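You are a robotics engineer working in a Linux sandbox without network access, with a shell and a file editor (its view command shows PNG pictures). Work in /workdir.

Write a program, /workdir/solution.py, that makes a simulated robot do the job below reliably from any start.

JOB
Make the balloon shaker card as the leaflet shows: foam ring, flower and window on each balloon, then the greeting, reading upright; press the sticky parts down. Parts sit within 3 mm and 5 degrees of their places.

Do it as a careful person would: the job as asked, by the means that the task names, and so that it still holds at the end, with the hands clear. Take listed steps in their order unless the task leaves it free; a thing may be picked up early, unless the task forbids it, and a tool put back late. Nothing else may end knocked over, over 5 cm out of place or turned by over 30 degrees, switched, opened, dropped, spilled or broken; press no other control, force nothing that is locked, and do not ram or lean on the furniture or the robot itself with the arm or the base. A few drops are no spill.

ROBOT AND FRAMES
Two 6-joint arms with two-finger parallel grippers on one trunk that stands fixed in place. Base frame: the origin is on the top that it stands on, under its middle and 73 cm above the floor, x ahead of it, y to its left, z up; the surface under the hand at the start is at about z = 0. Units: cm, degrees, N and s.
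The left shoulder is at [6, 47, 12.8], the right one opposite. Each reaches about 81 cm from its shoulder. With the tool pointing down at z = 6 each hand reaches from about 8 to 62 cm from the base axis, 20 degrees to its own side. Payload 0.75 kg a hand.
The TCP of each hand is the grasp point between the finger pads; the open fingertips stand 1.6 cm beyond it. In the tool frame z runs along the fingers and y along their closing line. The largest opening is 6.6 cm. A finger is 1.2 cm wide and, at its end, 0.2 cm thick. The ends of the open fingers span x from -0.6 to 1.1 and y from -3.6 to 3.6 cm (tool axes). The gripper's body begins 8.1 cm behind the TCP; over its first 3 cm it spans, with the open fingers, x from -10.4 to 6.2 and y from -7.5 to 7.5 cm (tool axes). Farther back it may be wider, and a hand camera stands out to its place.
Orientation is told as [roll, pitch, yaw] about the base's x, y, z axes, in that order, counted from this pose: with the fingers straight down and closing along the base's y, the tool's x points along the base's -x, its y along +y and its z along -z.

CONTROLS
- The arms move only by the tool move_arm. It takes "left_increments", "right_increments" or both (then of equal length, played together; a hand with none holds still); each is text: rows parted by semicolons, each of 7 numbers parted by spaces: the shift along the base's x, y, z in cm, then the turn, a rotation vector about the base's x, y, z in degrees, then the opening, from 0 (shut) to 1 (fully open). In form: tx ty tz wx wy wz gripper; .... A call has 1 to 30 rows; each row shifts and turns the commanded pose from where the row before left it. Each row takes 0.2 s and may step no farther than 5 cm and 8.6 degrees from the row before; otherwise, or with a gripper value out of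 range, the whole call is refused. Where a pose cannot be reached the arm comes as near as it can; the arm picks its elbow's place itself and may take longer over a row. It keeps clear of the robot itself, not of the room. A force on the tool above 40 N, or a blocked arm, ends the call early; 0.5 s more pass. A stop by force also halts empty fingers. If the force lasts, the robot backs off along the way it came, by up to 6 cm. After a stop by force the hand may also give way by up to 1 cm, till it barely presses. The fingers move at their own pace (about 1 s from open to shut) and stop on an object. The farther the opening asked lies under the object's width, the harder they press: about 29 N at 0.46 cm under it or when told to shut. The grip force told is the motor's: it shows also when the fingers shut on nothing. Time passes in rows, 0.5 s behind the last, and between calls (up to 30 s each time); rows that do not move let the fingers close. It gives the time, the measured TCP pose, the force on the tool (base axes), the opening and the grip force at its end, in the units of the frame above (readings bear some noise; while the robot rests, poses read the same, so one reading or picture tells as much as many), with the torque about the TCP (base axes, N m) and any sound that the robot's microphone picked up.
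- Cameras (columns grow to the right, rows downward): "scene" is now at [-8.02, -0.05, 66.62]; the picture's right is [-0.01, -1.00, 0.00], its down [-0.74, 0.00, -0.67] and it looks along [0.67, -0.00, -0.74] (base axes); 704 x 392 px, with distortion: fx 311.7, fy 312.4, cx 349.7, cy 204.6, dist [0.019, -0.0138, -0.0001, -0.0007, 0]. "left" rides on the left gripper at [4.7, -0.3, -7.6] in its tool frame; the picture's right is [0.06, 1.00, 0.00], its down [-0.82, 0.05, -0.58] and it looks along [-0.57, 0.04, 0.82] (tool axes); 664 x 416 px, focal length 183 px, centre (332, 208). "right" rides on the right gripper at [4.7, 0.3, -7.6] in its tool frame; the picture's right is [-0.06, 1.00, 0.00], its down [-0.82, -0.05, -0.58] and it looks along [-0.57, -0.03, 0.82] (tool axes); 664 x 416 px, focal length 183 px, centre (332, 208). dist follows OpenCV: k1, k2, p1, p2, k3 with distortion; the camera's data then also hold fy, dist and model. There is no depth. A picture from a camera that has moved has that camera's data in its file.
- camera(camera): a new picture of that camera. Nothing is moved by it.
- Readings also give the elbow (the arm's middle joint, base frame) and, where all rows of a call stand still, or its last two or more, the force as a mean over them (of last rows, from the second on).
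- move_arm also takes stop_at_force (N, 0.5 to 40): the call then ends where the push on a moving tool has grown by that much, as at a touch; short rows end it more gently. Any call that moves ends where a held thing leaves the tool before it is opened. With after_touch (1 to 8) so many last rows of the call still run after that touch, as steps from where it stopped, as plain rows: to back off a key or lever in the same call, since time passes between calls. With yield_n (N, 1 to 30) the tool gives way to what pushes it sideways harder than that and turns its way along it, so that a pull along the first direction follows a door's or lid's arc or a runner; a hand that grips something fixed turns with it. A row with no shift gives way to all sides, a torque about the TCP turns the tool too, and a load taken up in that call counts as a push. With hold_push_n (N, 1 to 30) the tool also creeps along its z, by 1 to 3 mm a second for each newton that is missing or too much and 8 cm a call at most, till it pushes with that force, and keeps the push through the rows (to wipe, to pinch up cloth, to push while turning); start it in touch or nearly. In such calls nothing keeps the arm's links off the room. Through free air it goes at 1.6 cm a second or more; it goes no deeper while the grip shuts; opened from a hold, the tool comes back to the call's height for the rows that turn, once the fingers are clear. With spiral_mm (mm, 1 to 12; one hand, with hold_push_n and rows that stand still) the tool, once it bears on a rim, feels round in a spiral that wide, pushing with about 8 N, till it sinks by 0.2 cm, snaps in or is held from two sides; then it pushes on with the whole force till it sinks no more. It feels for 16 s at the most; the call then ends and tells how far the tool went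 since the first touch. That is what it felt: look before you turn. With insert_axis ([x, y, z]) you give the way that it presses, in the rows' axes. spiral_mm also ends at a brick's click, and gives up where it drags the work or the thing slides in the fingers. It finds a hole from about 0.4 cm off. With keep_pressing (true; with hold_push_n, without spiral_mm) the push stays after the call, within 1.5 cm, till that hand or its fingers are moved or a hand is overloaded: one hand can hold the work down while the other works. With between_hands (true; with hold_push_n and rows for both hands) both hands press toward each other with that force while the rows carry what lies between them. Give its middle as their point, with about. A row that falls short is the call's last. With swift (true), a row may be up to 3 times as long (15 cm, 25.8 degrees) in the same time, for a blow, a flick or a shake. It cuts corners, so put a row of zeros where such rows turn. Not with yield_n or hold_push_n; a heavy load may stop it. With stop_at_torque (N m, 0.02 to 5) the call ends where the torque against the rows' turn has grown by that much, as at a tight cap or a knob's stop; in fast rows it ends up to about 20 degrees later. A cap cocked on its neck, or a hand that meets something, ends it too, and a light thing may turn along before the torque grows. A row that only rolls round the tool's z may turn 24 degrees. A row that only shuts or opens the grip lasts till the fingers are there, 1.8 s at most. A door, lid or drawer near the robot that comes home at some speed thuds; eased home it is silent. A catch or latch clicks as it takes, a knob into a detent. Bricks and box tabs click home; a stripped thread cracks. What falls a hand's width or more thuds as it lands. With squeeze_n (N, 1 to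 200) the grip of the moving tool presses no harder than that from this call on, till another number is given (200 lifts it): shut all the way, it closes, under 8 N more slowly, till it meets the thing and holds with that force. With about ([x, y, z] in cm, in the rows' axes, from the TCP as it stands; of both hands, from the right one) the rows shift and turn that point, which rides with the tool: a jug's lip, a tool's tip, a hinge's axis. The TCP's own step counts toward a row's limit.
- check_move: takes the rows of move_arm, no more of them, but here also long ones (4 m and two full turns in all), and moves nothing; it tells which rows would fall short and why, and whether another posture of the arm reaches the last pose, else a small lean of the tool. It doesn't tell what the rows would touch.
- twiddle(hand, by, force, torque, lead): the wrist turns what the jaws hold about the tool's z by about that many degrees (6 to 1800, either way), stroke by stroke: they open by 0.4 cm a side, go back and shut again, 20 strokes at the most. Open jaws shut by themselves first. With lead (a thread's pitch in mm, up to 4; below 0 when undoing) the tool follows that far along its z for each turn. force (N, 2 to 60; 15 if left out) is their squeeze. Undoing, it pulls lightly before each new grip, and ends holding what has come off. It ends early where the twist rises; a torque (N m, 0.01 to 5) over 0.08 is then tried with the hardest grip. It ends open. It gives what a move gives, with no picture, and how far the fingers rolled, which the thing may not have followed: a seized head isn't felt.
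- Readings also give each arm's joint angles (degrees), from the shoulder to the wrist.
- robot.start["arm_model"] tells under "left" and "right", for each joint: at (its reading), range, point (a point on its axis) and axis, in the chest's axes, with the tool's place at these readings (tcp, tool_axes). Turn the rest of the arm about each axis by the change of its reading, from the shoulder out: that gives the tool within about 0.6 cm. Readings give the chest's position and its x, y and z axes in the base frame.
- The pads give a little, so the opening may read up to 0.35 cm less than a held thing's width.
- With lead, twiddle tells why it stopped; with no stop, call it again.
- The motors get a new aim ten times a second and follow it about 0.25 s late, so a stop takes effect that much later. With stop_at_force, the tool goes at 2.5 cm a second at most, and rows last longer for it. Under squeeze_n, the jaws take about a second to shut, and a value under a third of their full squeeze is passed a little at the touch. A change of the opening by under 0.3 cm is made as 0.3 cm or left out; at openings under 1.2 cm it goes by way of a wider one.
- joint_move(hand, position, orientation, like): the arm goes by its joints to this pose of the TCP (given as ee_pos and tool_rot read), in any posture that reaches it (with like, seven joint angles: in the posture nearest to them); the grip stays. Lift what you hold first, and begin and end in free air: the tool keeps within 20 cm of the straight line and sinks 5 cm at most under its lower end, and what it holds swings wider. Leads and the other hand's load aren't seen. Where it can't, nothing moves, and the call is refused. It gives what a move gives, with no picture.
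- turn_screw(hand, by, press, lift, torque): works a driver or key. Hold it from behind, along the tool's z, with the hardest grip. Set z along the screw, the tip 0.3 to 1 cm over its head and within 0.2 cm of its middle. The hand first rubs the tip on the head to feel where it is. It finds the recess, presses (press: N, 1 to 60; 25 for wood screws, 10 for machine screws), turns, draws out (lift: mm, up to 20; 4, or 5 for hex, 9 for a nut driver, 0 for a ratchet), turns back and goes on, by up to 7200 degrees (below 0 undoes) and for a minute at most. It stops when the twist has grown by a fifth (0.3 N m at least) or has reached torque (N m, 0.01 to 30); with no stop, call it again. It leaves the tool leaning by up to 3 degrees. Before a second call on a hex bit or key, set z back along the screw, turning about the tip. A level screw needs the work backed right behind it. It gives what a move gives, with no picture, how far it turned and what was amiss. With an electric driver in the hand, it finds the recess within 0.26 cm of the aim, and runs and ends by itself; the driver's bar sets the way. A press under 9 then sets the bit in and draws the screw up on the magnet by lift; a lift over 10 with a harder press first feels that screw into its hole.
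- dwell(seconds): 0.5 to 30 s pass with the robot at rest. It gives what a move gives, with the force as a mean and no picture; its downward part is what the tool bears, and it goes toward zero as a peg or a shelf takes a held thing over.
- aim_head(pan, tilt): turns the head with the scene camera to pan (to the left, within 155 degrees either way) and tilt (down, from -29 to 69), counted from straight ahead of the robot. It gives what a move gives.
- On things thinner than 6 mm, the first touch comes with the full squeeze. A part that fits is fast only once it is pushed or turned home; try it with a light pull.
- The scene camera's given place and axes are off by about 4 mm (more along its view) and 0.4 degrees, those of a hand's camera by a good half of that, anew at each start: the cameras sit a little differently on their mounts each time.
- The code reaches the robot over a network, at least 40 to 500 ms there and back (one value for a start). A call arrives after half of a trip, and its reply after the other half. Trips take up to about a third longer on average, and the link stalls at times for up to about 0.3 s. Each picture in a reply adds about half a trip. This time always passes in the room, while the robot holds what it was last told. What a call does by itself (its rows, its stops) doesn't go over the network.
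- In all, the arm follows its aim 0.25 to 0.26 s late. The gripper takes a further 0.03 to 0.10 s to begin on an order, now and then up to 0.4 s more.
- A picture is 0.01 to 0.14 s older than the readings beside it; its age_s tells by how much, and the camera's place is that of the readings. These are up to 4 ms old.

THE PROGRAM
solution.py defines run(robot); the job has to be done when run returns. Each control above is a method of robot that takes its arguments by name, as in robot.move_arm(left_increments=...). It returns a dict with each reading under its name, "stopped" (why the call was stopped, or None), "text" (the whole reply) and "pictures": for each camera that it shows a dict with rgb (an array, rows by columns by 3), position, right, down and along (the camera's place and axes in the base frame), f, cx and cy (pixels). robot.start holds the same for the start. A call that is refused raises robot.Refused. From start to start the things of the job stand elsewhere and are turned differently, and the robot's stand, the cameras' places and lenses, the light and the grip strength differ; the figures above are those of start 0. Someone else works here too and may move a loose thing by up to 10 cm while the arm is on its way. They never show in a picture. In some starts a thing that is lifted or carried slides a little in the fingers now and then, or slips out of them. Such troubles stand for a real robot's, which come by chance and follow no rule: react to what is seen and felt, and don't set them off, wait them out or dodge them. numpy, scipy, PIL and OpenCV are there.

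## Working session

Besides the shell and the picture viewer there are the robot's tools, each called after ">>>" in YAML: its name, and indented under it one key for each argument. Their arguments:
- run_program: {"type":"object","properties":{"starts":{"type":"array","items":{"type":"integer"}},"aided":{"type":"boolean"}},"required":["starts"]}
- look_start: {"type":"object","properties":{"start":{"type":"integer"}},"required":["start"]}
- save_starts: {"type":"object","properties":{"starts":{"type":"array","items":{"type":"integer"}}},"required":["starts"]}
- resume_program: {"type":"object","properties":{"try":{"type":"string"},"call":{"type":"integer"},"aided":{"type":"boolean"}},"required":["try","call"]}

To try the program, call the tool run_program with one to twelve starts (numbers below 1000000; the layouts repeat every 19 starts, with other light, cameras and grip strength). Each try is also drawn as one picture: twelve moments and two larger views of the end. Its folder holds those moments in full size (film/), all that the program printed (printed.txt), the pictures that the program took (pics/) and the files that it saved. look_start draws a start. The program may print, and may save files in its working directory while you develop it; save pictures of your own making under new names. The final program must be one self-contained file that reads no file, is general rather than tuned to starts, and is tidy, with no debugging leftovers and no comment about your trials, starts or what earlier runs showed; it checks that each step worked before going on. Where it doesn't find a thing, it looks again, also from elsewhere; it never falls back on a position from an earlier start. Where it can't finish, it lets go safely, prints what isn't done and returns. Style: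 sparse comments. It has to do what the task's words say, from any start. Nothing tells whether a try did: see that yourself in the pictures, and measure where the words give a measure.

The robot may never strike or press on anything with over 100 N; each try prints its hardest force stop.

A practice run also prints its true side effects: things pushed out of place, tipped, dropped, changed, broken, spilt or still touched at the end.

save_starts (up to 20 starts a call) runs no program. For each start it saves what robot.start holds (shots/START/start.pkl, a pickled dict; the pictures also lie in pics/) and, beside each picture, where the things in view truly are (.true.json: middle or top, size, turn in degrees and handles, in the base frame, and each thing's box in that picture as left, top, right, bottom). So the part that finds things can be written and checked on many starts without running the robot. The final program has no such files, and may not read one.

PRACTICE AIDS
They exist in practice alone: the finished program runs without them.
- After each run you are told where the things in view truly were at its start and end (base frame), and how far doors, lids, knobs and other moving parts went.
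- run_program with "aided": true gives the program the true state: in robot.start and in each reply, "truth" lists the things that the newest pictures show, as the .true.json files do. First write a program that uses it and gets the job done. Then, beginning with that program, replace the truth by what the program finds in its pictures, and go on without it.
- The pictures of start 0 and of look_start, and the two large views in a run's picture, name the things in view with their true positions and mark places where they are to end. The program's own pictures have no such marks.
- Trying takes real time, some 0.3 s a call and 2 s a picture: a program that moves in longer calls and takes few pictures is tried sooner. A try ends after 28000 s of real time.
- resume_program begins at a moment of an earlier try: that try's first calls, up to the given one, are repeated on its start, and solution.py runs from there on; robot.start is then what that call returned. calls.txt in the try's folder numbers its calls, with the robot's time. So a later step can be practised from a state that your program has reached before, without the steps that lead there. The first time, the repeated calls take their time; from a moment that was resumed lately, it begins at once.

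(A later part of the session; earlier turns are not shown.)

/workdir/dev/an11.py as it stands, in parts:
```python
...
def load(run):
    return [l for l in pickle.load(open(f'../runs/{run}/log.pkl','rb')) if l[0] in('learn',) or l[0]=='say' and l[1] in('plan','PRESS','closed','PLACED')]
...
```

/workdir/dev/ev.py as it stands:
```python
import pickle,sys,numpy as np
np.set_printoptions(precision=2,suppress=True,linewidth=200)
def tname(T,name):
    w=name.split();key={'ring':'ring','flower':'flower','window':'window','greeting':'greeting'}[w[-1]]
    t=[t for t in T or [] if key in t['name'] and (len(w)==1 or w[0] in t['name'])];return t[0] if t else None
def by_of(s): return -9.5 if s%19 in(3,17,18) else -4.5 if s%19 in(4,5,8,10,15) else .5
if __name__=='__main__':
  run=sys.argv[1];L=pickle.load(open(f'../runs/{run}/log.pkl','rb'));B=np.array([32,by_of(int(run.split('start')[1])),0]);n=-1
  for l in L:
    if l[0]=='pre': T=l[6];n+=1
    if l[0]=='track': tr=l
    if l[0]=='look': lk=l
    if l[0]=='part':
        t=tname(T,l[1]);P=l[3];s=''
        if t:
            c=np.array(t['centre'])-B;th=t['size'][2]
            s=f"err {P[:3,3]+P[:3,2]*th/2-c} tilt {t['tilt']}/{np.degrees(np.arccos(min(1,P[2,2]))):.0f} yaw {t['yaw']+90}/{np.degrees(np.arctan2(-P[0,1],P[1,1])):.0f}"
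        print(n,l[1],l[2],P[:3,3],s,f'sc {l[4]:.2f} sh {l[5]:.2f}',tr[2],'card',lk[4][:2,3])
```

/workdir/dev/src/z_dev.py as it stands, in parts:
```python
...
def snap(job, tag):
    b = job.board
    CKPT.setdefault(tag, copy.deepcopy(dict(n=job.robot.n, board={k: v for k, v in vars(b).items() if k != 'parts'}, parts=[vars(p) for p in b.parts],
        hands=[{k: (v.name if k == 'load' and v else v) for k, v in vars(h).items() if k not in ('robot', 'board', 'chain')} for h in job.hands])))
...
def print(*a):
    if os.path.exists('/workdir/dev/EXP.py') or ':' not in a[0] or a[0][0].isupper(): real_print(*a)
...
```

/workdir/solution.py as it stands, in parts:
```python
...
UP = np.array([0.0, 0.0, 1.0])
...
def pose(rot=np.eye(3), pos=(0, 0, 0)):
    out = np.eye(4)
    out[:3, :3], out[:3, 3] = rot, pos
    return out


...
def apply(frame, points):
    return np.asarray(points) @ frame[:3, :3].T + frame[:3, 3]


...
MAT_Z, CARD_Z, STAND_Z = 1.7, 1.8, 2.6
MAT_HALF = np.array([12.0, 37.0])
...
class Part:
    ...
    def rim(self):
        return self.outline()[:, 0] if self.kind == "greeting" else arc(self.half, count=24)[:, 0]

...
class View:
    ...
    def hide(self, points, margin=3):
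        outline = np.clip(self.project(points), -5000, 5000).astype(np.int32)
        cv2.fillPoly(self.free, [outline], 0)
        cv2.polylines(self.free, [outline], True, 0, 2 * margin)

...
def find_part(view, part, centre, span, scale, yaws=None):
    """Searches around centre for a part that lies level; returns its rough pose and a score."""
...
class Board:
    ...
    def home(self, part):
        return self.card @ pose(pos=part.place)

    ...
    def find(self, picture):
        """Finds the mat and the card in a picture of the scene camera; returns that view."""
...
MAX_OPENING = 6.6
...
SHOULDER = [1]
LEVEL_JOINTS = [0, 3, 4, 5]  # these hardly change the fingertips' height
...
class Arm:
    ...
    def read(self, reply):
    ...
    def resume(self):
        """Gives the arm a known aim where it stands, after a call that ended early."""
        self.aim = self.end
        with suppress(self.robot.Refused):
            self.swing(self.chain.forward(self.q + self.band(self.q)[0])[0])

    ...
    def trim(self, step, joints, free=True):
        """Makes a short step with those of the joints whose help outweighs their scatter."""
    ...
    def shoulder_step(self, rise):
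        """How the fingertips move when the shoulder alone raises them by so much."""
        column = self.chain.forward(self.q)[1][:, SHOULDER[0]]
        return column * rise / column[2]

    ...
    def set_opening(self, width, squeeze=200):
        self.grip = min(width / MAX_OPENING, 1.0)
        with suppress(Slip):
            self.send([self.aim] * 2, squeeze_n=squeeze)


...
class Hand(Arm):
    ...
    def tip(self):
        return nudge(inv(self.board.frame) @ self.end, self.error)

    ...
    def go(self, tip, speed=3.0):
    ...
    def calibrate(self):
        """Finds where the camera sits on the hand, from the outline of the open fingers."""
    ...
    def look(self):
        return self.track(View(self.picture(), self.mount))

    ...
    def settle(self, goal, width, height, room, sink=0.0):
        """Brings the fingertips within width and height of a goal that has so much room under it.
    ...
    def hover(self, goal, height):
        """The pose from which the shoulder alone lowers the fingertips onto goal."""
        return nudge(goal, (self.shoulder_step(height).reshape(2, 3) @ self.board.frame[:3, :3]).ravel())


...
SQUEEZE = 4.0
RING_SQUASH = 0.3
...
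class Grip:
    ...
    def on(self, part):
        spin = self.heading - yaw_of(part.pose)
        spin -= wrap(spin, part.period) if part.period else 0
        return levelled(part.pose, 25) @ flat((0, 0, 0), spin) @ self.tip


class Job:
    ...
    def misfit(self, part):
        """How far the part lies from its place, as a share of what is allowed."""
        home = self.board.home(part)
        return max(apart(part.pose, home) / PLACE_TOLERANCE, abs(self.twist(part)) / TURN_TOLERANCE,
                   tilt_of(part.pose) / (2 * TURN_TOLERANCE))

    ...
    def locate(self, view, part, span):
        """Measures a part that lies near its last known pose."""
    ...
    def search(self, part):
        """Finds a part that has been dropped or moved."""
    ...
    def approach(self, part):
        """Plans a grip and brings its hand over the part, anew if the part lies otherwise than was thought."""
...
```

```bash
cd /workdir; cmp solution.py dev/clean_v58.py && echo same; ls runs/058_start1008 runs/058_start1008/film; ls runs/058_start1008/pics | wc -l; ls runs/058_start1008/pics | grep png | tr '\n' ' '; head -c 1500 runs/058_start1008/calls.txt
```

```text
same
runs/058_start1008:
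calls.txt
film
film.png
pics
printed.txt
solution.py

runs/058_start1008/film:
00_0s.png
01_18s.png
02_43s.png
03_80s.png
04_107s.png
05_135s.png
06_174s.png
07_220s.png
08_272s.png
09_344s.png
10_421s.png
11_514s.png
126
000_left.png 000_right.png 000_scene.png 005_scene.png 009_left.png 012_left.png 015_left.png 021_left.png 023_left.png 026_left.png 030_left.png 036_left.png 040_left.png 045_left.png 062_right.png 066_right.png 068_right.png 076_right.png 083_right.png 085_right.png 087_right.png 090_right.png 096_right.png 098_right.png 102_right.png 112_right.png 114_right.png 117_right.png 120_right.png 126_right.png 139_left.png 146_right.png 149_right.png 152_right.png 157_right.png 164_right.png 166_right.png 170_right.png 172_right.png 180_right.png 188_right.png 191_right.png 194_right.png 198_right.png 202_scene.png 206_left.png 210_scene.png 214_left.png 218_scene.png 222_left.png 226_scene.png 230_left.png 237_right.png 243_left.png 246_left.png 253_right.png 260_left.png 266_right.png 269_right.png 271_right.png 280_left.png 287_right.png 290_right.png 1 2.0 s joint_move
2 3.9 s joint_move
3 5.1 s aim_head
4 5.2 s camera
5 10.0 s move_arm
6 10.9 s move_arm
7 11.0 s camera
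8 14.2 s move_arm
9 15.2 s move_arm
10 15.3 s camera
11 18.2 s move_arm
12 18.3 s camera
13 21.2 s move_arm
14 22.8 s move_arm
15 23.8 s move_arm
16 24.6 s joint_move
17 24.7 s camera
18 28.4 s move_arm
19 28.5 s camera
20 31.9 s move_arm
21 32.0 s camera
22 35.2 s move_arm
23 37.6 s move_arm
24 37.7 s camera
25 40.2 s move_arm
26 42.7 s move_arm
27 45.1 s move_arm
28 47.5 s move_arm
29 47.6 s camera
30 48.9 s move_arm
31 51.9 s move_arm
32 52.0 s camera
33 55.4 s move_arm
34 57.8 s move_arm
35 59.0 s move_arm
36 59.0 s camera
37 62.0 s move_arm
38 64.5 s move_arm
39 67.0 s move_arm
40 79.6 s dwell
41 81.0 s move_arm
42 84.0 s move_arm
43 87.0 s move_arm
44 90.2 s move_arm
45 91.8 s joint_move
46 95.8 s move_arm
47 96.8 s move_arm
48 96.9 s camera
49 99.9 s move_arm
50 101.1 s move_arm
51 101.2 s camera
52 104.3 s move_arm
53 104.4 s camera
54 107.3 s move_arm
55 109.7 s move_arm
56 112.1 s move_arm
57 115.0 s move_arm
58 118.4 s move_arm
59 118.5 s camera
60 121.4 s move_arm
61 123.2 s move_arm
62 126.4 s move_arm
63 128.0 s move_arm
64 128.1 s camera
65 130.6 s move_arm
66 130.7 s camera
67 132.2 s move_arm
68 132.3 s camera
69 135.4 s move_arm
70 135.5 s camera
71 138.6 s move_arm
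72 140.9 s move_arm
73 143.4 s move_arm
74 146.8 s move_arm
75 146.9 s camera
76 150.9 s move_arm
77 151.0 s camera
78 153.5 s move_arm
79 154.4 s joint_move
80 154.5 s camera
```

View /workdir/runs/058_start1008/film.png

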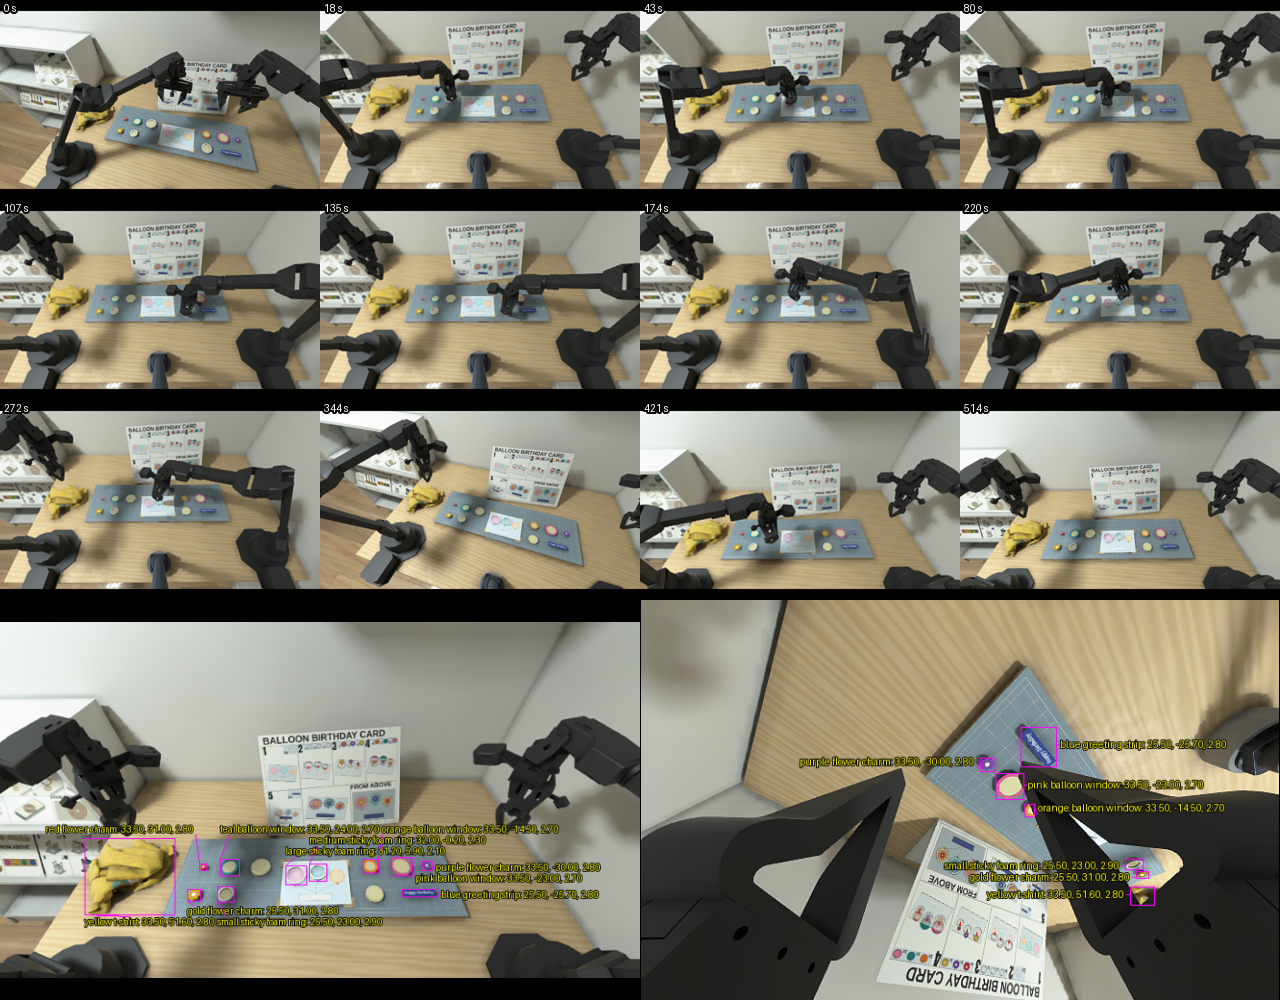

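```bash
cd /workdir; cat > dev/m2.py <<'E'
import sys,cv2,numpy as np
run,out=sys.argv[1:3]; names=sys.argv[3:]
ims=[]
for n in names:
    im=cv2.imread(f'runs/{run}/pics/{n}.png')
    im=cv2.resize(im[90:330,182:482],None,fx=1.4,fy=1.4,interpolation=cv2.INTER_CUBIC)
    cv2.putText(im,n,(4,18),0,0.6,(0,255,255),2); ims.append(im)
while len(ims)%4: ims.append(ims[0]*0)
cv2.imwrite(out,np.vstack([np.hstack(ims[i:i+4]) for i in range(0,len(ims),4)]))
E
python3 dev/m2.py 058_start1008 /tmp/a.png 076_right 083_right 085_right 087_right 090_right 096_right 098_right 102_right 112_right 114_right 117_right 120_right 126_right 139_left 146_right 149_right; python3 dev/m2.py 058_start1008 /tmp/b.png 152_right 157_right 164_right 166_right 170_right 172_right 180_right 188_right 191_right 194_right 198_right 206_left 266_right 269_right 271_right 290_right; sed -n 76,125p runs/058_start1008/calls.txt | tr '\n' ';'
```

```text
76 150.9 s move_arm;77 151.0 s camera;78 153.5 s move_arm;79 154.4 s joint_move;80 154.5 s camera;81 157.6 s move_arm;82 161.4 s move_arm;83 164.4 s move_arm;84 166.0 s move_arm;85 169.0 s move_arm;86 172.8 s move_arm;87 174.4 s move_arm;88 174.5 s camera;89 176.7 s move_arm;90 176.8 s camera;91 179.9 s move_arm;92 180.9 s move_arm;93 181.0 s camera;94 184.2 s move_arm;95 184.3 s camera;96 187.1 s move_arm;97 189.5 s move_arm;98 191.5 s move_arm;99 194.1 s move_arm;100 194.2 s camera;101 196.9 s move_arm;102 199.3 s move_arm;103 201.9 s move_arm;104 203.1 s move_arm;105 206.7 s move_arm;106 209.9 s move_arm;107 211.6 s joint_move;108 216.6 s move_arm;109 219.6 s move_arm;110 220.7 s move_arm;111 220.8 s camera;112 224.7 s move_arm;113 226.3 s joint_move;114 231.2 s move_arm;115 234.2 s move_arm;116 235.8 s move_arm;117 235.8 s camera;118 238.9 s move_arm;119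 240.1 s move_arm;120 240.2 s camera;121 243.8 s move_arm;122 243.8 s camera;123 246.5 s move_arm;124 248.9 s move_arm;125 250.8 s move_arm;
```

View /tmp/a.png

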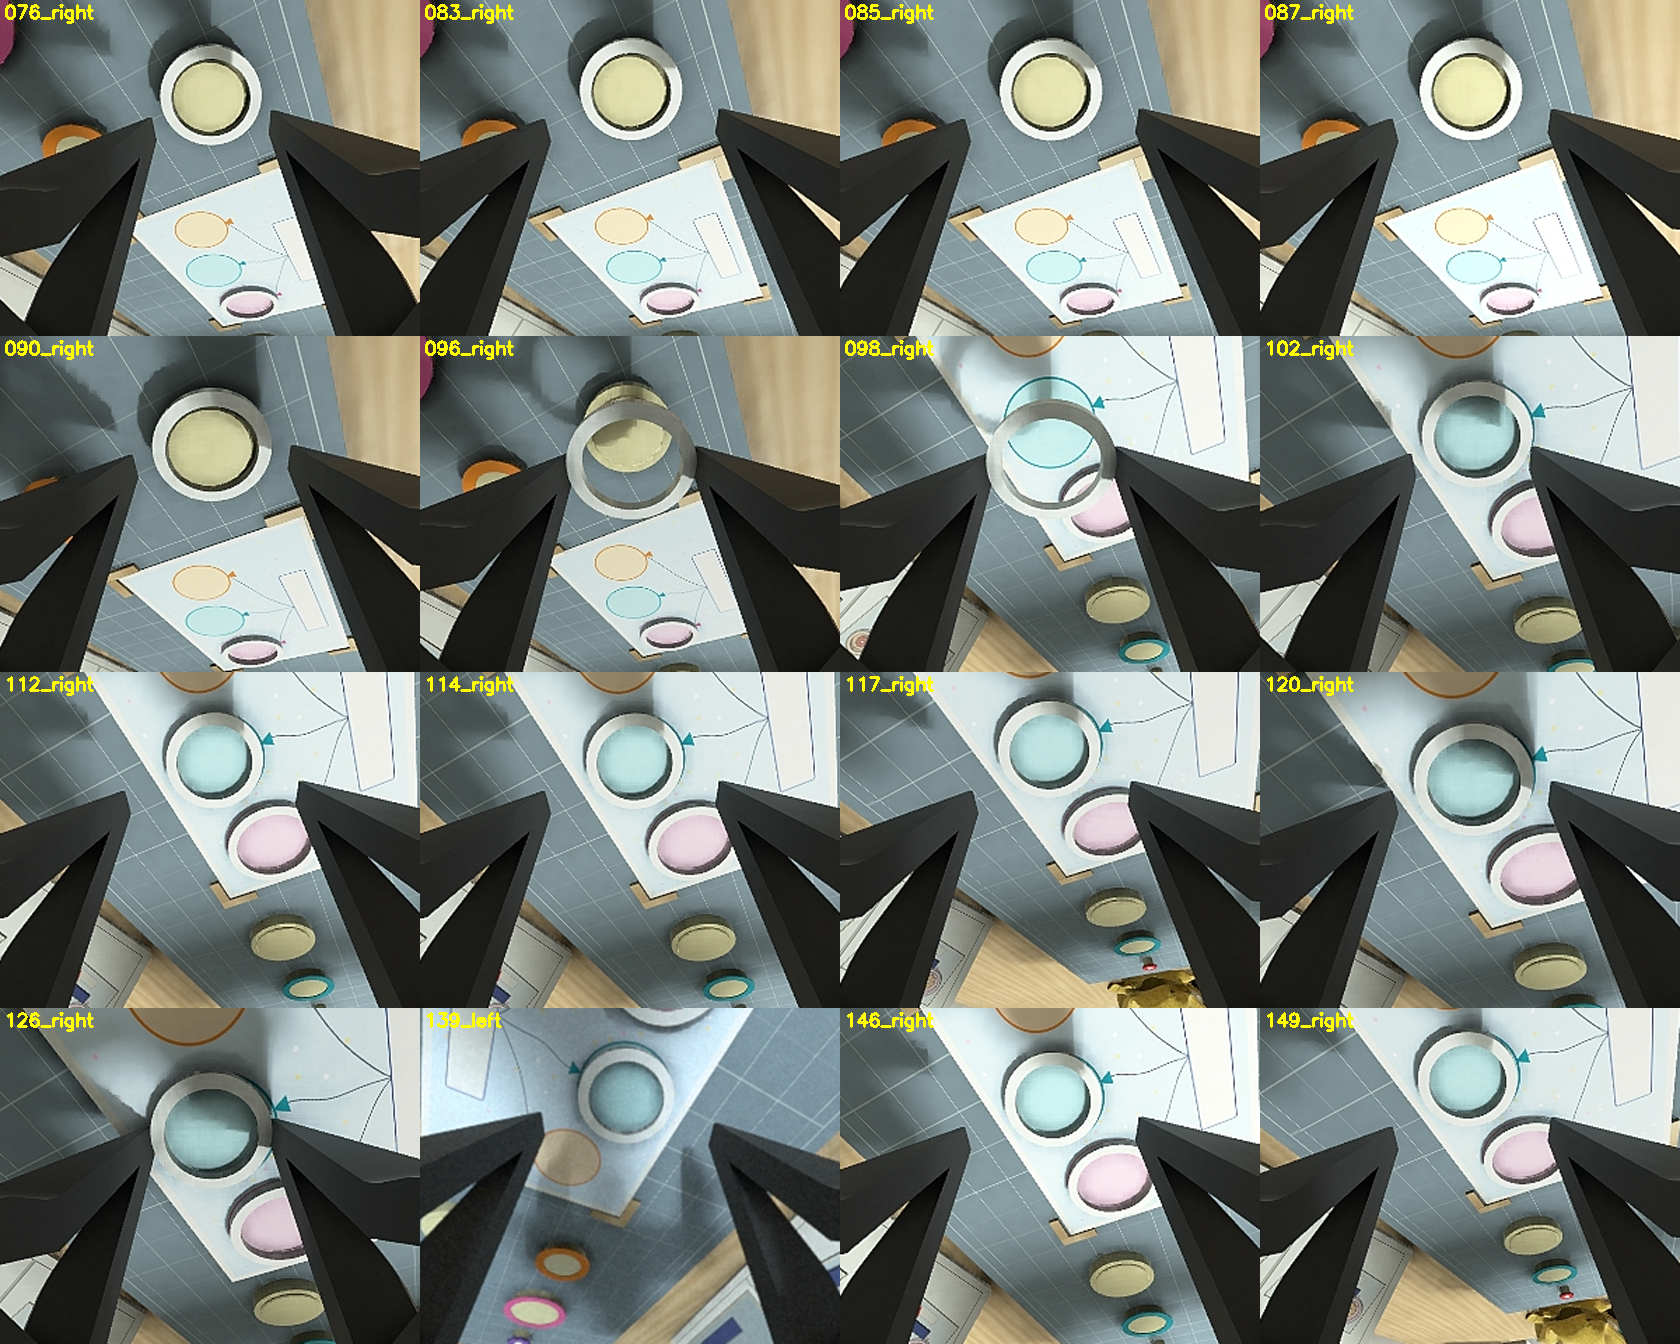

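View /tmp/b.png

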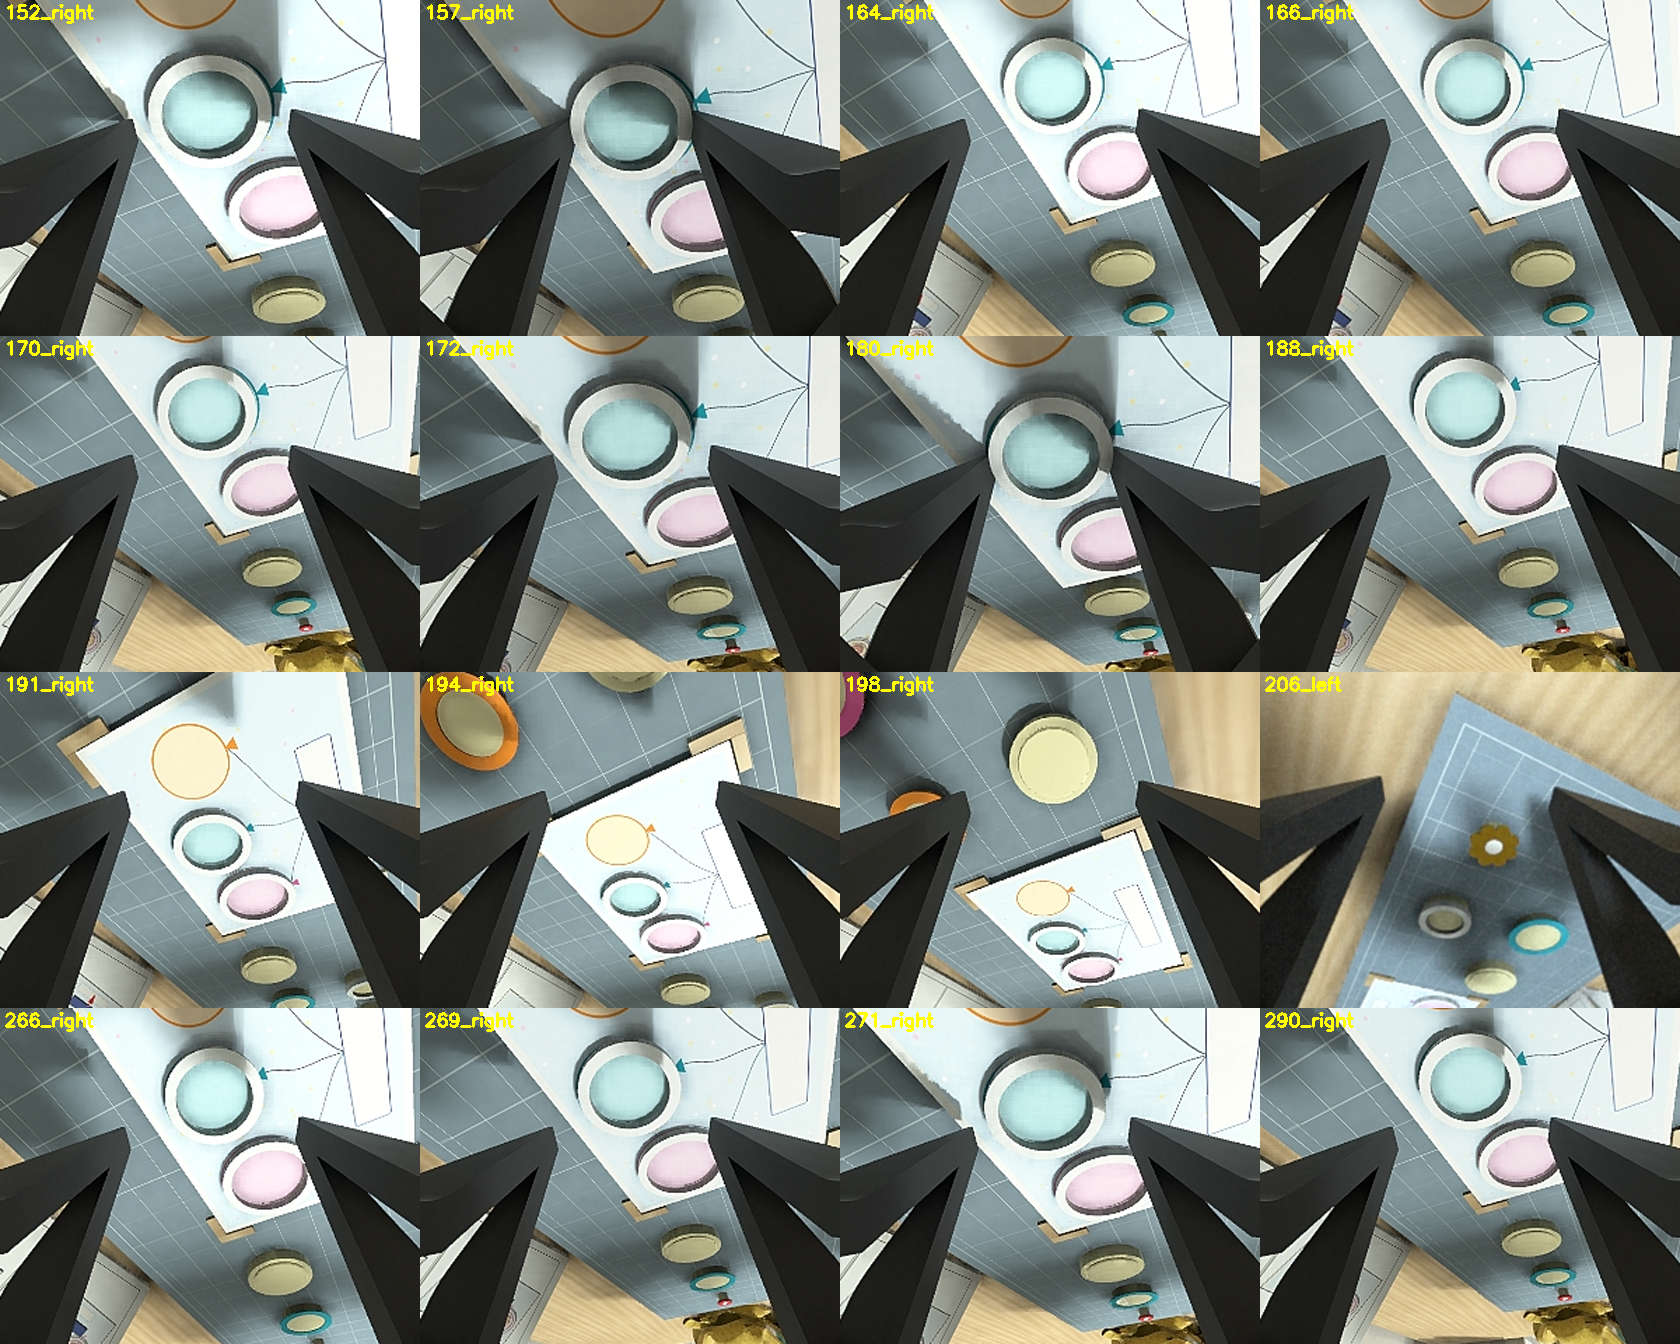

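```bash
cd /workdir; grep -H TROUBLE runs/03[0-2]_*/say.txt runs/02[5-9]_*/say.txt | sed 's/runs.//; s/.say.txt:TROUBLE//' | cut -c1-110 | head -50; ls -d runs/0[2-5]* | sed 's/runs.//; s/_start.*//' | uniq -c | tr '\n' ' '; cat dev/explib.py; cat dev/off.py
```

```text
031_start214 pink window it has slipped from the fingers
031_start214 orange window it has slipped from the fingers
031_start217 purple flower it has slipped from the fingers
031_start220 large ring it has slipped from the fingers
031_start222 large ring it has slipped from the fingers
031_start222 large ring the fingers have missed it
031_start223 pink window it has slipped from the fingers
027_start101 large ring it has slipped from the fingers
027_start101 medium ring it has slipped from the fingers
027_start101 small ring it has slipped from the fingers
027_start101 gold flower it has slipped from the fingers
027_start101 purple flower it has slipped from the fingers
027_start101 purple flower it is not where it was expected
027_start101 purple flower it is not where it was expected
027_start101 purple flower it is nowhere to be seen
027_start101 purple flower it is not where it was expected
027_start101 purple flower it is not where it was expected
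027_start101 purple flower it is not where it was expected
027_start102 large ring it is not where it was expected
027_start102 large ring it has slipped from the fingers
027_start102 medium ring it has slipped from the fingers
027_start102 small ring it has slipped from the fingers
027_start102 gold flower it has slipped from the fingers
027_start102 purple flower it has slipped from the fingers
027_start102 red flower it has slipped from the fingers
027_start102 red flower the fingers have missed it
027_start102 pink window it has slipped from the fingers
027_start102 teal window it has slipped from the fingers
027_start102 orange window it has slipped from the fingers
027_start102 orange window it has slipped from the fingers
027_start102 orange window it has slipped from the fingers
027_start102 orange window it has slipped from the fingers
027_start102 orange window it has slipped from the fingers
027_start102 greeting it has slipped from the fingers
027_start103 large ring it has slipped from the fingers
027_start103 medium ring it has slipped from the fingers
027_start103 medium ring it has slipped from the fingers
027_start103 small ring it has slipped from the fingers
027_start103 small ring it has slipped from the fingers
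027_start103 small ring it has slipped from the fingers
027_start103 gold flower it has slipped from the fingers
027_start103 purple flower it has slipped from the fingers
027_start103 red flower it has slipped from the fingers
027_start103 pink window it has slipped from the fingers
027_start103 teal window it has slipped from the fingers
027_start103 orange window it has slipped from the fingers
027_start103 greeting it has slipped from the fingers
027_start104 large ring it has slipped from the fingers
027_start104 medium ring it has slipped from the fingers
027_start104 small ring it has slipped from the fingers
      2 020       1 021       1 022       1 023       1 024       1 025       4 026       4 027      12 031      10 033       1 034       1 035       1 036       1 037       1 038       1 039       1 040       1 041       1 042       1 043       1 044       1 045       1 046       1 047       1 048       1 049       1 050       1 051       1 052       1 053       1 054       1 055       1 056       1 057      12 058 def T(hand, tag, *words):
    with suppress(Trouble): hand.look()
    out = [(t['name'][:6], t['centre'], t['tilt']) for t in hand.truth or [] if any(w in t['name'] for w in words)]
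    print(tag, 'w %.2f'%hand.width, out)
    return {o[0]: o[1] for o in out}
def lift_test(job, part, words, height, squeeze=4.0, up=0.4, yaw=-67.5, hand=None):
    """True if the card follows"""
    hand = hand or job.by_distance(part.pose)[0]
    job.use(hand)
    def goal(): return level(part.pose[:3,3] + UP*height, yaw*hand.outward)
    hand.travel(goal()); hand.set_opening(min(2*part.half+0.8, 6.6))
    hand.go(hand.hover(goal(), 1.0), speed=1.0)
    job.locate(hand.look(), part, 0.5)
    hand.settle(goal(), 0.1, 0.06, 0.3 if part.kind == 'window' else height)
    hand.set_opening(2*part.half - RING_SQUASH if part.kind=='ring' else 0, squeeze)
    src = hand.tip
    for _ in range(3):
        with suppress(Trouble): hand.trim(hand.shoulder_step(src[2, 3] + up - hand.tip[2, 3]), SHOULDER)
        if hand.tip[2, 3] > src[2, 3] + up - 0.12: break
    t = T(hand, '   lifted', *words)
    with suppress(Trouble): hand.trim(hand.shoulder_step(src[2, 3] + 0.1 - hand.tip[2, 3]), SHOULDER)
    hand.set_opening(min(2*part.half+0.8, 6.6)); hand.rise(4.5)
    job.locate(hand.look(), part, 0.8)
    return t['printe'][2] > 1.85
def press_at(job, part, opening, yaw, force, hold=1, offset=(0,0,0), hand=None):
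    hand = hand or job.by_distance(part.pose)[0]
    job.use(hand)
    def goal(): return level(part.pose[:3, 3] + offset + UP * (part.thick + 0.1), yaw)
    hand.travel(goal()); hand.go(hand.hover(goal(), 1.4), speed=1.5)
    hand.set_opening(opening); hand.look()
    hand.settle(goal(), 0.15, 0.1, 0.1)
    q = hand.q
    levers = -hand.chain.forward(q)[1][2]
    middle, half = hand.band(q)
    slack = np.sign(levers) * half * (np.abs(levers) > 0.15)
    def bear(forces): hand.send([hand.chain.forward(q + middle + levers * f / JOINT_STIFFNESS + slack * min(f / 3, 1))[0] for f in forces])
    bear([*np.linspace(0, force, 7), *[force] * 3])
    if hold > 1: hand.robot.dwell(seconds=hold - 1)
    print(f'pressed {part.name} open {opening} {offset} force {force} hold {hold}', hand.force)
    bear(np.linspace(force, 0, 4))
    hand.rise(4.2)
# offline helpers: rebuild views from logged 'pre' entries
import os,pickle,sys,numpy as np,copy,glob
def log(*a):pass
for f in sorted(glob.glob('src/[a-g]_*.py')): exec(open(f).read())
from ev import tname,by_of
np.set_printoptions(precision=2,suppress=True,linewidth=200)
class Run:
    def __init__(s,run):
        s.L=pickle.load(open(f'../runs/{run}/log.pkl','rb'));s.B=np.array([32,by_of(int(run.split('start')[1])),0])
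        k=f'../runs/{run}/ckpt.pkl'
        s.start=pickle.load(open(k if os.path.exists(k) else '../runs/025_start14/ckpt.pkl','rb'))['start']
        s.pre=[i for i,l in enumerate(s.L) if l[0]=='pre']
    def after(s,n):
        i=s.pre[n];j=s.pre[n+1] if n+1<len(s.pre) else len(s.L)
        return s.L[i+1:j]
    def view(s,n):
        l=s.L[s.pre[n]];side,rgb,cam,mount,width,T,card,load,held,st=l[1:11]
        pic=dict(s.start['pictures'][side]);pic['rgb']=rgb if rgb.ndim==3 else cv2.imdecode(rgb,1)
        b=Board();b.card=card.copy()
        for p,d in zip(b.parts,st): vars(p).update({k:v for k,v in d.items() if k in('pose','stand','astray')})
        v=View(pic,cam.copy());tip=cam@inv(mount)
        for sd in(1,-1): v.hide(apply(tip,(FINGER_SHADE+[0,width/2,0])*[1,sd,1]))
        free=v.free.copy();P={p.name:p for p in b.parts}
        if load: v.hide(apply(tip@held,P[load].rim()),6)
        b.track(v);v.free=free
        s.T,s.P,s.load,s.held,s.width,s.tip,s.side=T,P,load,held,width,v.camera@inv(mount),side
        return v,b
    def true(s,name):
        t=tname(s.T,name)
        return t and (np.array(t['centre'])-s.B,t['yaw']+90,t['tilt'])
def save(v,name,overlay=(),box=None,k=2):
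    im=np.clip(v.rgb,0,255).astype(np.uint8);im=cv2.resize(im,None,fx=k,fy=k,interpolation=cv2.INTER_CUBIC)
    for pts,c in overlay:
        for u in v.project(pts): cv2.circle(im,tuple(int(x) for x in (u+.5)*k),1,c,-1)
    if box: im=im[box[1]*k:box[3]*k,box[0]*k:box[2]*k]
    if name: cv2.imwrite(name,im[...,::-1])
    return im
```

```bash
cd /workdir; for r in runs/057* runs/058*; do echo $r $(awk '$4=="joint_move" && prev=="move_arm" && ($2-t)<1.15 {printf "%s(%s) ", $1, $2} {prev=$4; t=$2}' $r/calls.txt); done; cat runs/058_start1008/pics/112_right.json; grep -H TROUBLE runs/033_*/say.txt | sed 's/runs.//; s/.say.txt:TROUBLE//' | grep -v slipped | cut -c1-110
```

```text
runs/057_start1000
runs/058_start1001 16(24.3)
runs/058_start1002 94(201.7)
runs/058_start1003
runs/058_start1004
runs/058_start1005 52(113.7)
runs/058_start1006
runs/058_start1007 58(134.4)
runs/058_start1008 16(24.6) 79(154.4)
runs/058_start1009
runs/058_start1010
runs/058_start1011 89(189.8)
runs/058_start1012
{"position": [30.75, -4.54, 15.04], "right": [-0.8865, 0.4626, -0.0001], "down": [0.3885, 0.7445, 0.5431], "along": [0.2512, 0.4814, -0.8397], "f": 183.2, "cx": 332.0, "cy": 208.0, "age_s": 0.033}033_start301 red flower it is not where it was expected
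033_start303 orange window the fingers have missed it
033_start304 orange window it is not where it was expected
033_start304 orange window the fingers have missed it
033_start304 orange window the fingers have missed it
033_start306 teal window the fingers have missed it
033_start307 red flower stopped in row 2 (right hand): the force on the tool passed its limit at 40 N (the rea
033_start307 red flower the fingers have missed it
033_start307 red flower the fingers have missed it
033_start308 orange window the fingers have missed it
033_start310 red flower it is not where it was expected
033_start310 red flower the hand camera has lost the mat
```

>>> save_starts:
  starts: [1008]

```text
shots/1008: start.pkl, pics/000_scene.true.json, pics/000_right.true.json, pics/000_left.true.json
```

```bash
cd /workdir; grep -h -A1 'search.*ring' runs/033_*/say.txt | grep '^search' | cut -c1-120 | head -40; cat dev/ev.py | head -20
```

```text
search large ring [-0.78  5.38  5.58] 0.69 [-0.57  6.24  1.8 ]
search medium ring [ 0.16 -0.76  6.14] 0.50 [-2.14 -5.17  2.33]
search small ring [-1.21 -5.57  5.07] 0.30 False
search small ring [-2.27  0.04  4.58] 0.32 [-4.79  6.21  2.09]
search small ring [-3.33  5.66  4.08] 0.69 [-4.05  9.32  1.78]
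search small ring [-3.86  9.31  1.93] 0.72 [-3.98  9.46  1.78]
search large ring [-0.77  5.52  5.39] 0.30 False
search large ring [ 0.36 10.25  4.  ] 0.88 [ 1.09 13.49  2.5 ]
search medium ring [ 0.07 -0.8   6.11] 0.30 [-0.54  4.95  2.44]
search medium ring [-2.11 -5.53  4.94] 0.65 [ -5.03 -11.88   2.38]
search small ring [-1.34 -5.89  6.12] 0.63 [-2.04 -1.74  2.32]
search large ring [-0.87  5.37  5.73] 0.30 False
search large ring [ 0.32 10.17  4.16] 0.67 [ 1.37 15.02  2.69]
search medium ring [-0.11 -0.52  5.77] 0.30 False
search medium ring [-2.24 -5.35  4.71] 0.65 [-3.92 -9.64  1.88]
search small ring [-1.24 -5.87  6.35] 0.30 False
search small ring [-2.29 -0.2   5.6 ] 0.30 False
search small ring [-3.34  5.46  4.85] 0.30 False
search small ring [-4.38 11.13  4.1 ] 0.74 [-4.86 14.28  1.7 ]
search large ring [-0.61  5.09  5.86] 0.30 False
search large ring [ 0.44 10.04  4.23] 0.85 [ 0.95 12.35  2.42]
search medium ring [ 0.04 -0.72  5.71] 0.32 [-1.22 -5.59  1.91]
search medium ring [-2.14 -5.48  4.67] 0.62 [-4.02 -9.77  1.88]
search small ring [-1.13 -5.7   5.23] 0.70 [-2.16 -0.09  2.2 ]
search large ring [-0.58  5.33  5.96] 0.88 [ 0.97 11.78  2.55]
search medium ring [ 0.01 -0.72  5.89] 0.34 [-0.4   5.46  1.96]
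search medium ring [-2.16 -5.48  4.79] 0.66 [-3.32 -8.07  1.8 ]
search small ring [-1.56 -5.68  5.27] 0.30 False
search small ring [-2.55 -0.04  4.74] 0.83 [-3.32  4.64  2.24]
search small ring [-3.32  4.75  2.46] 0.73 [-3.34  4.48  2.22]
search large ring [-0.9   5.31  5.7 ] 0.63 [-0.33  7.4   1.95]
search medium ring [ 0.28 -0.71  5.61] 0.51 [-1.24 -3.74  1.8 ]
search small ring [-1.41 -5.42  5.15] 0.30 False
search small ring [-2.42  0.16  4.64] 0.75 [-2.85  2.22  2.23]
search small ring [-3.02  2.24  3.39] 0.65 [-3.    2.15  2.21]
search large ring [-0.67  5.52  5.74] 0.30 False
search large ring [ 0.42 10.25  4.17] 0.68 [ 1.42 14.99  2.7 ]
search medium ring [ 0.03 -0.93  6.15] 0.63 [-0.69 -2.72  1.8 ]
search small ring [-1.28 -5.9   6.32] 0.30 False
search small ring [-2.32 -0.22  5.57] 0.30 False
import pickle,sys,numpy as np
np.set_printoptions(precision=2,suppress=True,linewidth=200)
def tname(T,name):
    w=name.split();key={'ring':'ring','flower':'flower','window':'window','greeting':'greeting'}[w[-1]]
    t=[t for t in T or [] if key in t['name'] and (len(w)==1 or w[0] in t['name'])];return t[0] if t else None
def by_of(s): return -9.5 if s%19 in(3,17,18) else -4.5 if s%19 in(4,5,8,10,15) else .5
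if __name__=='__main__':
  run=sys.argv[1];L=pickle.load(open(f'../runs/{run}/log.pkl','rb'));B=np.array([32,by_of(int(run.split('start')[1])),0]);n=-1
  for l in L:
    if l[0]=='pre': T=l[6];n+=1
    if l[0]=='track': tr=l
    if l[0]=='look': lk=l
    if l[0]=='part':
        t=tname(T,l[1]);P=l[3];s=''
        if t:
            c=np.array(t['centre'])-B;th=t['size'][2]
            s=f"err {P[:3,3]+P[:3,2]*th/2-c} tilt {t['tilt']}/{np.degrees(np.arccos(min(1,P[2,2]))):.0f} yaw {t['yaw']+90}/{np.degrees(np.arctan2(-P[0,1],P[1,1])):.0f}"
        print(n,l[1],l[2],P[:3,3],s,f'sc {l[4]:.2f} sh {l[5]:.2f}',tr[2],'card',lk[4][:2,3])
```

```bash
cd /workdir/dev; cat > stucklib.py <<'E'
def fresh(robot, start, busy='right'):
    now = robot.start
    robot.start = pickle.load(open(f'/workdir/shots/{start}/start.pkl', 'rb'))
    job = Job(robot)
    job.survey_view = job.board.find(robot.start['pictures']['scene'])
    for part in reversed(job.board.parts):
        part.pose, s = find_part(job.survey_view, part, UP * STAND_Z, MAT_HALF - 1, 5.0)
        job.survey_view.hide(apply(part.pose, part.rim()))
    r = robot.dwell(seconds=0.5)
    for h in job.hands:
        h.read(r); h.grip = min(h.width / MAX_OPENING, 1)
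        if h.side == busy: h.resume()
        else: h.aim, h.parked = h.rest, True
    return job
def T(hand, tag, *words):
    with suppress(Trouble): hand.look()
    tr = hand.robot.last.get('truth') or []
    out = [(t['name'][:6], t['centre'], t['yaw'], t['tilt']) for t in tr if any(w in t['name'] for w in words)]
    print(tag, 'w %.2f f %.1f tipz %.2f off %.2f' % (hand.width, hand.squeeze, hand.tip[2, 3], hand.board.card_off), out)
    return {o[0]: o[1:] for o in out}
def lift_to(hand, z):
    for _ in range(3):
        with suppress(Trouble): hand.trim(hand.shoulder_step(z - hand.tip[2, 3]), SHOULDER, free=False)
        if abs(hand.tip[2, 3] - z) < 0.12: break
def take(job, part, words):
    grip = job.approach(part); hand = grip.hand
    hand.go(hand.hover(grip.on(part), 1.0), speed=1.0)
    job.locate(hand.look(), part, 0.5)
    print('est', part.pose[:3, 3] - job.board.home(part)[:3, 3], job.misfit(part))
    hand.settle(grip.on(part), 0.1, 0.09, 0.15)
    T(hand, 'down', *words)
    hand.set_opening(2 * part.half - RING_SQUASH if part.kind == 'ring' else 0, SQUEEZE)
    T(hand, 'closed', *words)
    return hand
E
cat > EXP.py <<'E'
exec(open('/workdir/dev/stucklib.py').read())
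job = fresh(robot, 1008)
P = {p.name: p for p in job.board.parts}
for n in ('large ring', 'medium ring'):
    P[n].stand = P[n].pose; P[n].pose = job.board.home(P[n])
hand = job.hands[1]; part = P['medium ring']; W = ('medium', 'printed')
hand.calibrate()
part.astray = True
job.search(part)
T(hand, 'found', *W)
snap(job, f'found {robot.n}')
take(job, part, W)
snap(job, f'closed {robot.n}')
src = hand.tip
lift_to(hand, src[2, 3] + 0.4); T(hand, 'lifted', *W)
lift_to(hand, src[2, 3] + 0.05); T(hand, 'lowered', *W)
for a in (12, 25):
    with suppress(Trouble): hand.trim(np.r_[0, 0, 0, 0, 0, 12], LEVEL_JOINTS, free=False)
    T(hand, 'twisted', *W)
lift_to(hand, src[2, 3] + 0.4); T(hand, 'lifted', *W)
print(list(CKPT))
E
cat src/[a-z]_*.py > ../solution.py
```

```text
(no output)
```

>>> resume_program:
  try: "058_start1008"
  call: 87
  aided: true

```text
start 1008: the program ran to its end; ended at 233 s after 37 calls; force stops 0; side effects: sc ring medium is still touched; picture: runs/060_start1008/film.png
truly, at the start (base frame, cm): large sticky foam ring middle [33.5, 15.5, 2.9], turned -90.0 degrees; gold flower charm middle [25.5, 31.0, 2.8], turned -90.0 degrees; pink balloon window middle [33.5, -23.0, 2.7], turned -90.0 degrees; medium sticky foam ring middle [25.5, -14.5, 2.9], turned -90.0 degrees; purple flower charm middle [33.5, -30.0, 2.8], turned -90.0 degrees; teal balloon window middle [33.5, 24.0, 2.7], turned -90.0 degrees; small sticky foam ring middle [25.5, 23.0, 2.9], turned -90.0 degrees; red flower charm middle [33.5, 31.0, 2.8], turned -90.0 degrees; orange balloon window middle [33.5, -14.5, 2.7], turned -90.0 degrees; blue greeting strip middle [25.5, -25.7, 2.8], turned -90.0 degrees; printed balloon card middle [29.2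, 0.5, 1.8], turned -90.0 degrees; shaker card board middle [32.0, 0.5, 1.4], turned -90.0 degrees; shaker card leaflet middle [58.3, -4.8, 13.3], turned -83.0 degrees
truly, at the end (base frame, cm): large sticky foam ring middle [31.1, 5.8, 2.1], turned -90.0 degrees; gold flower charm middle [25.5, 31.0, 2.8], turned -90.0 degrees; pink balloon window middle [33.5, -23.0, 2.7], turned -90.0 degrees; medium sticky foam ring middle [32.3, -0.1, 2.7], turned -64.0 degrees; purple flower charm middle [33.5, -30.0, 2.8], turned -90.0 degrees; teal balloon window middle [33.5, 24.0, 2.7], turned -90.0 degrees; small sticky foam ring middle [25.5, 23.0, 2.9], turned -90.0 degrees; red flower charm middle [33.5, 31.0, 2.8], turned -90.0 degrees; orange balloon window middle [33.5, -14.5, 2.7], turned -90.0 degrees; blue greeting strip middle [25.5, -25.7, 2.8], turned -90.0 degrees; shaker card board middle [32.0, 0.5, 1.4], turned -90.0 degrees; printed balloon card middle [29.2, 0.5, 1.8], turned -90.0 degrees; yellow t-shirt middle [33.5, 51.6, 2.8], its own corners (two of the hem, then the upper outer ends) [[39.8, 49.8, 0.2], [36.9, 58.5, 0.2], [33.9, 61.2, 0.1], [37.9, 43.4, 0.1]], the middle of its top edge [23.5, 53.7, 0.2], 21% lying open; shaker card leaflet middle [58.3, -4.8, 13.3], turned -83.0 degrees
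found w 6.59 f 0.0 tipz 5.31 off 0.00 [('medium', [32.2, -0.3, 2.1], -88.0, 0), ('printe', [29.2, 0.6, 1.8], -90.0, 0)]
est [ 0.14 -0.13  0.  ] 0.6345268917153367
down w 5.99 f 0.0 tipz 2.04 off 0.00 [('medium', [32.2, -0.3, 2.1], -88.0, 0), ('printe', [29.2, 0.6, 1.8], -90.0, 0)]
closed w 4.51 f 1.9 tipz 2.08 off 0.00 [('medium', [32.3, -0.3, 2.1], -88.0, 0), ('printe', [29.2, 0.6, 1.8], -90.0, 0)]
lifted w 4.48 f 1.4 tipz 2.35 off 0.00 [('medium', [32.2, -0.2, 2.4], -88.0, 0), ('printe', [29.2, 0.6, 1.8], -90.0, 0)]
lowered w 4.48 f 1.4 tipz 1.96 off 0.00 [('medium', [32.2, -0.3, 2.2], -88.0, 0), ('printe', [29.2, 0.5, 1.8], -90.0, 0)]
twisted w 4.48 f 1.5 tipz 1.99 off 0.00 [('medium', [32.2, -0.3, 2.2], -76.0, 0), ('printe', [29.2, 0.5, 1.8], -90.0, 0)]
twisted w 4.48 f 1.4 tipz 1.99 off 0.00 [('medium', [32.2, -0.2, 2.2], -64.0, 1), ('printe', [29.2, 0.5, 1.8], -90.0, 0)]
lifted w 4.48 f 1.4 tipz 2.44 off 0.00 [('medium', [32.3, -0.1, 2.7], -64.0, 1), ('printe', [29.2, 0.5, 1.8], -90.0, 0)]
['search medium ring 4', 'found 9', 'closed 21']
```

```bash
cd /workdir/dev; cat > EXP.py <<'E'
exec(open('/workdir/dev/stucklib.py').read())
r0 = robot.start
print({k: v for k, v in r0.items() if k.startswith('right')})
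def tr(tag):
    r = robot.camera(camera='right')
    print(tag, [(t['name'][:6], t['centre'], t['yaw'], t['tilt']) for t in r['truth'] if any(w in t['name'] for w in ('ring', 'printed'))])
tr('closed')
g = r0['right_gripper_width']
for i in range(4):
    r = robot.move_arm(right_increments=';'.join([f'0 0 0.15 0 0 0 {4.5/6.6:.4f}'] * 3))
    print(r['right_ee_pos'], r['right_gripper_width'], r['right_finger_force'], r['right_wrist_force'], r['stopped'])
    tr('up')
E
```

```text
(no output)
```

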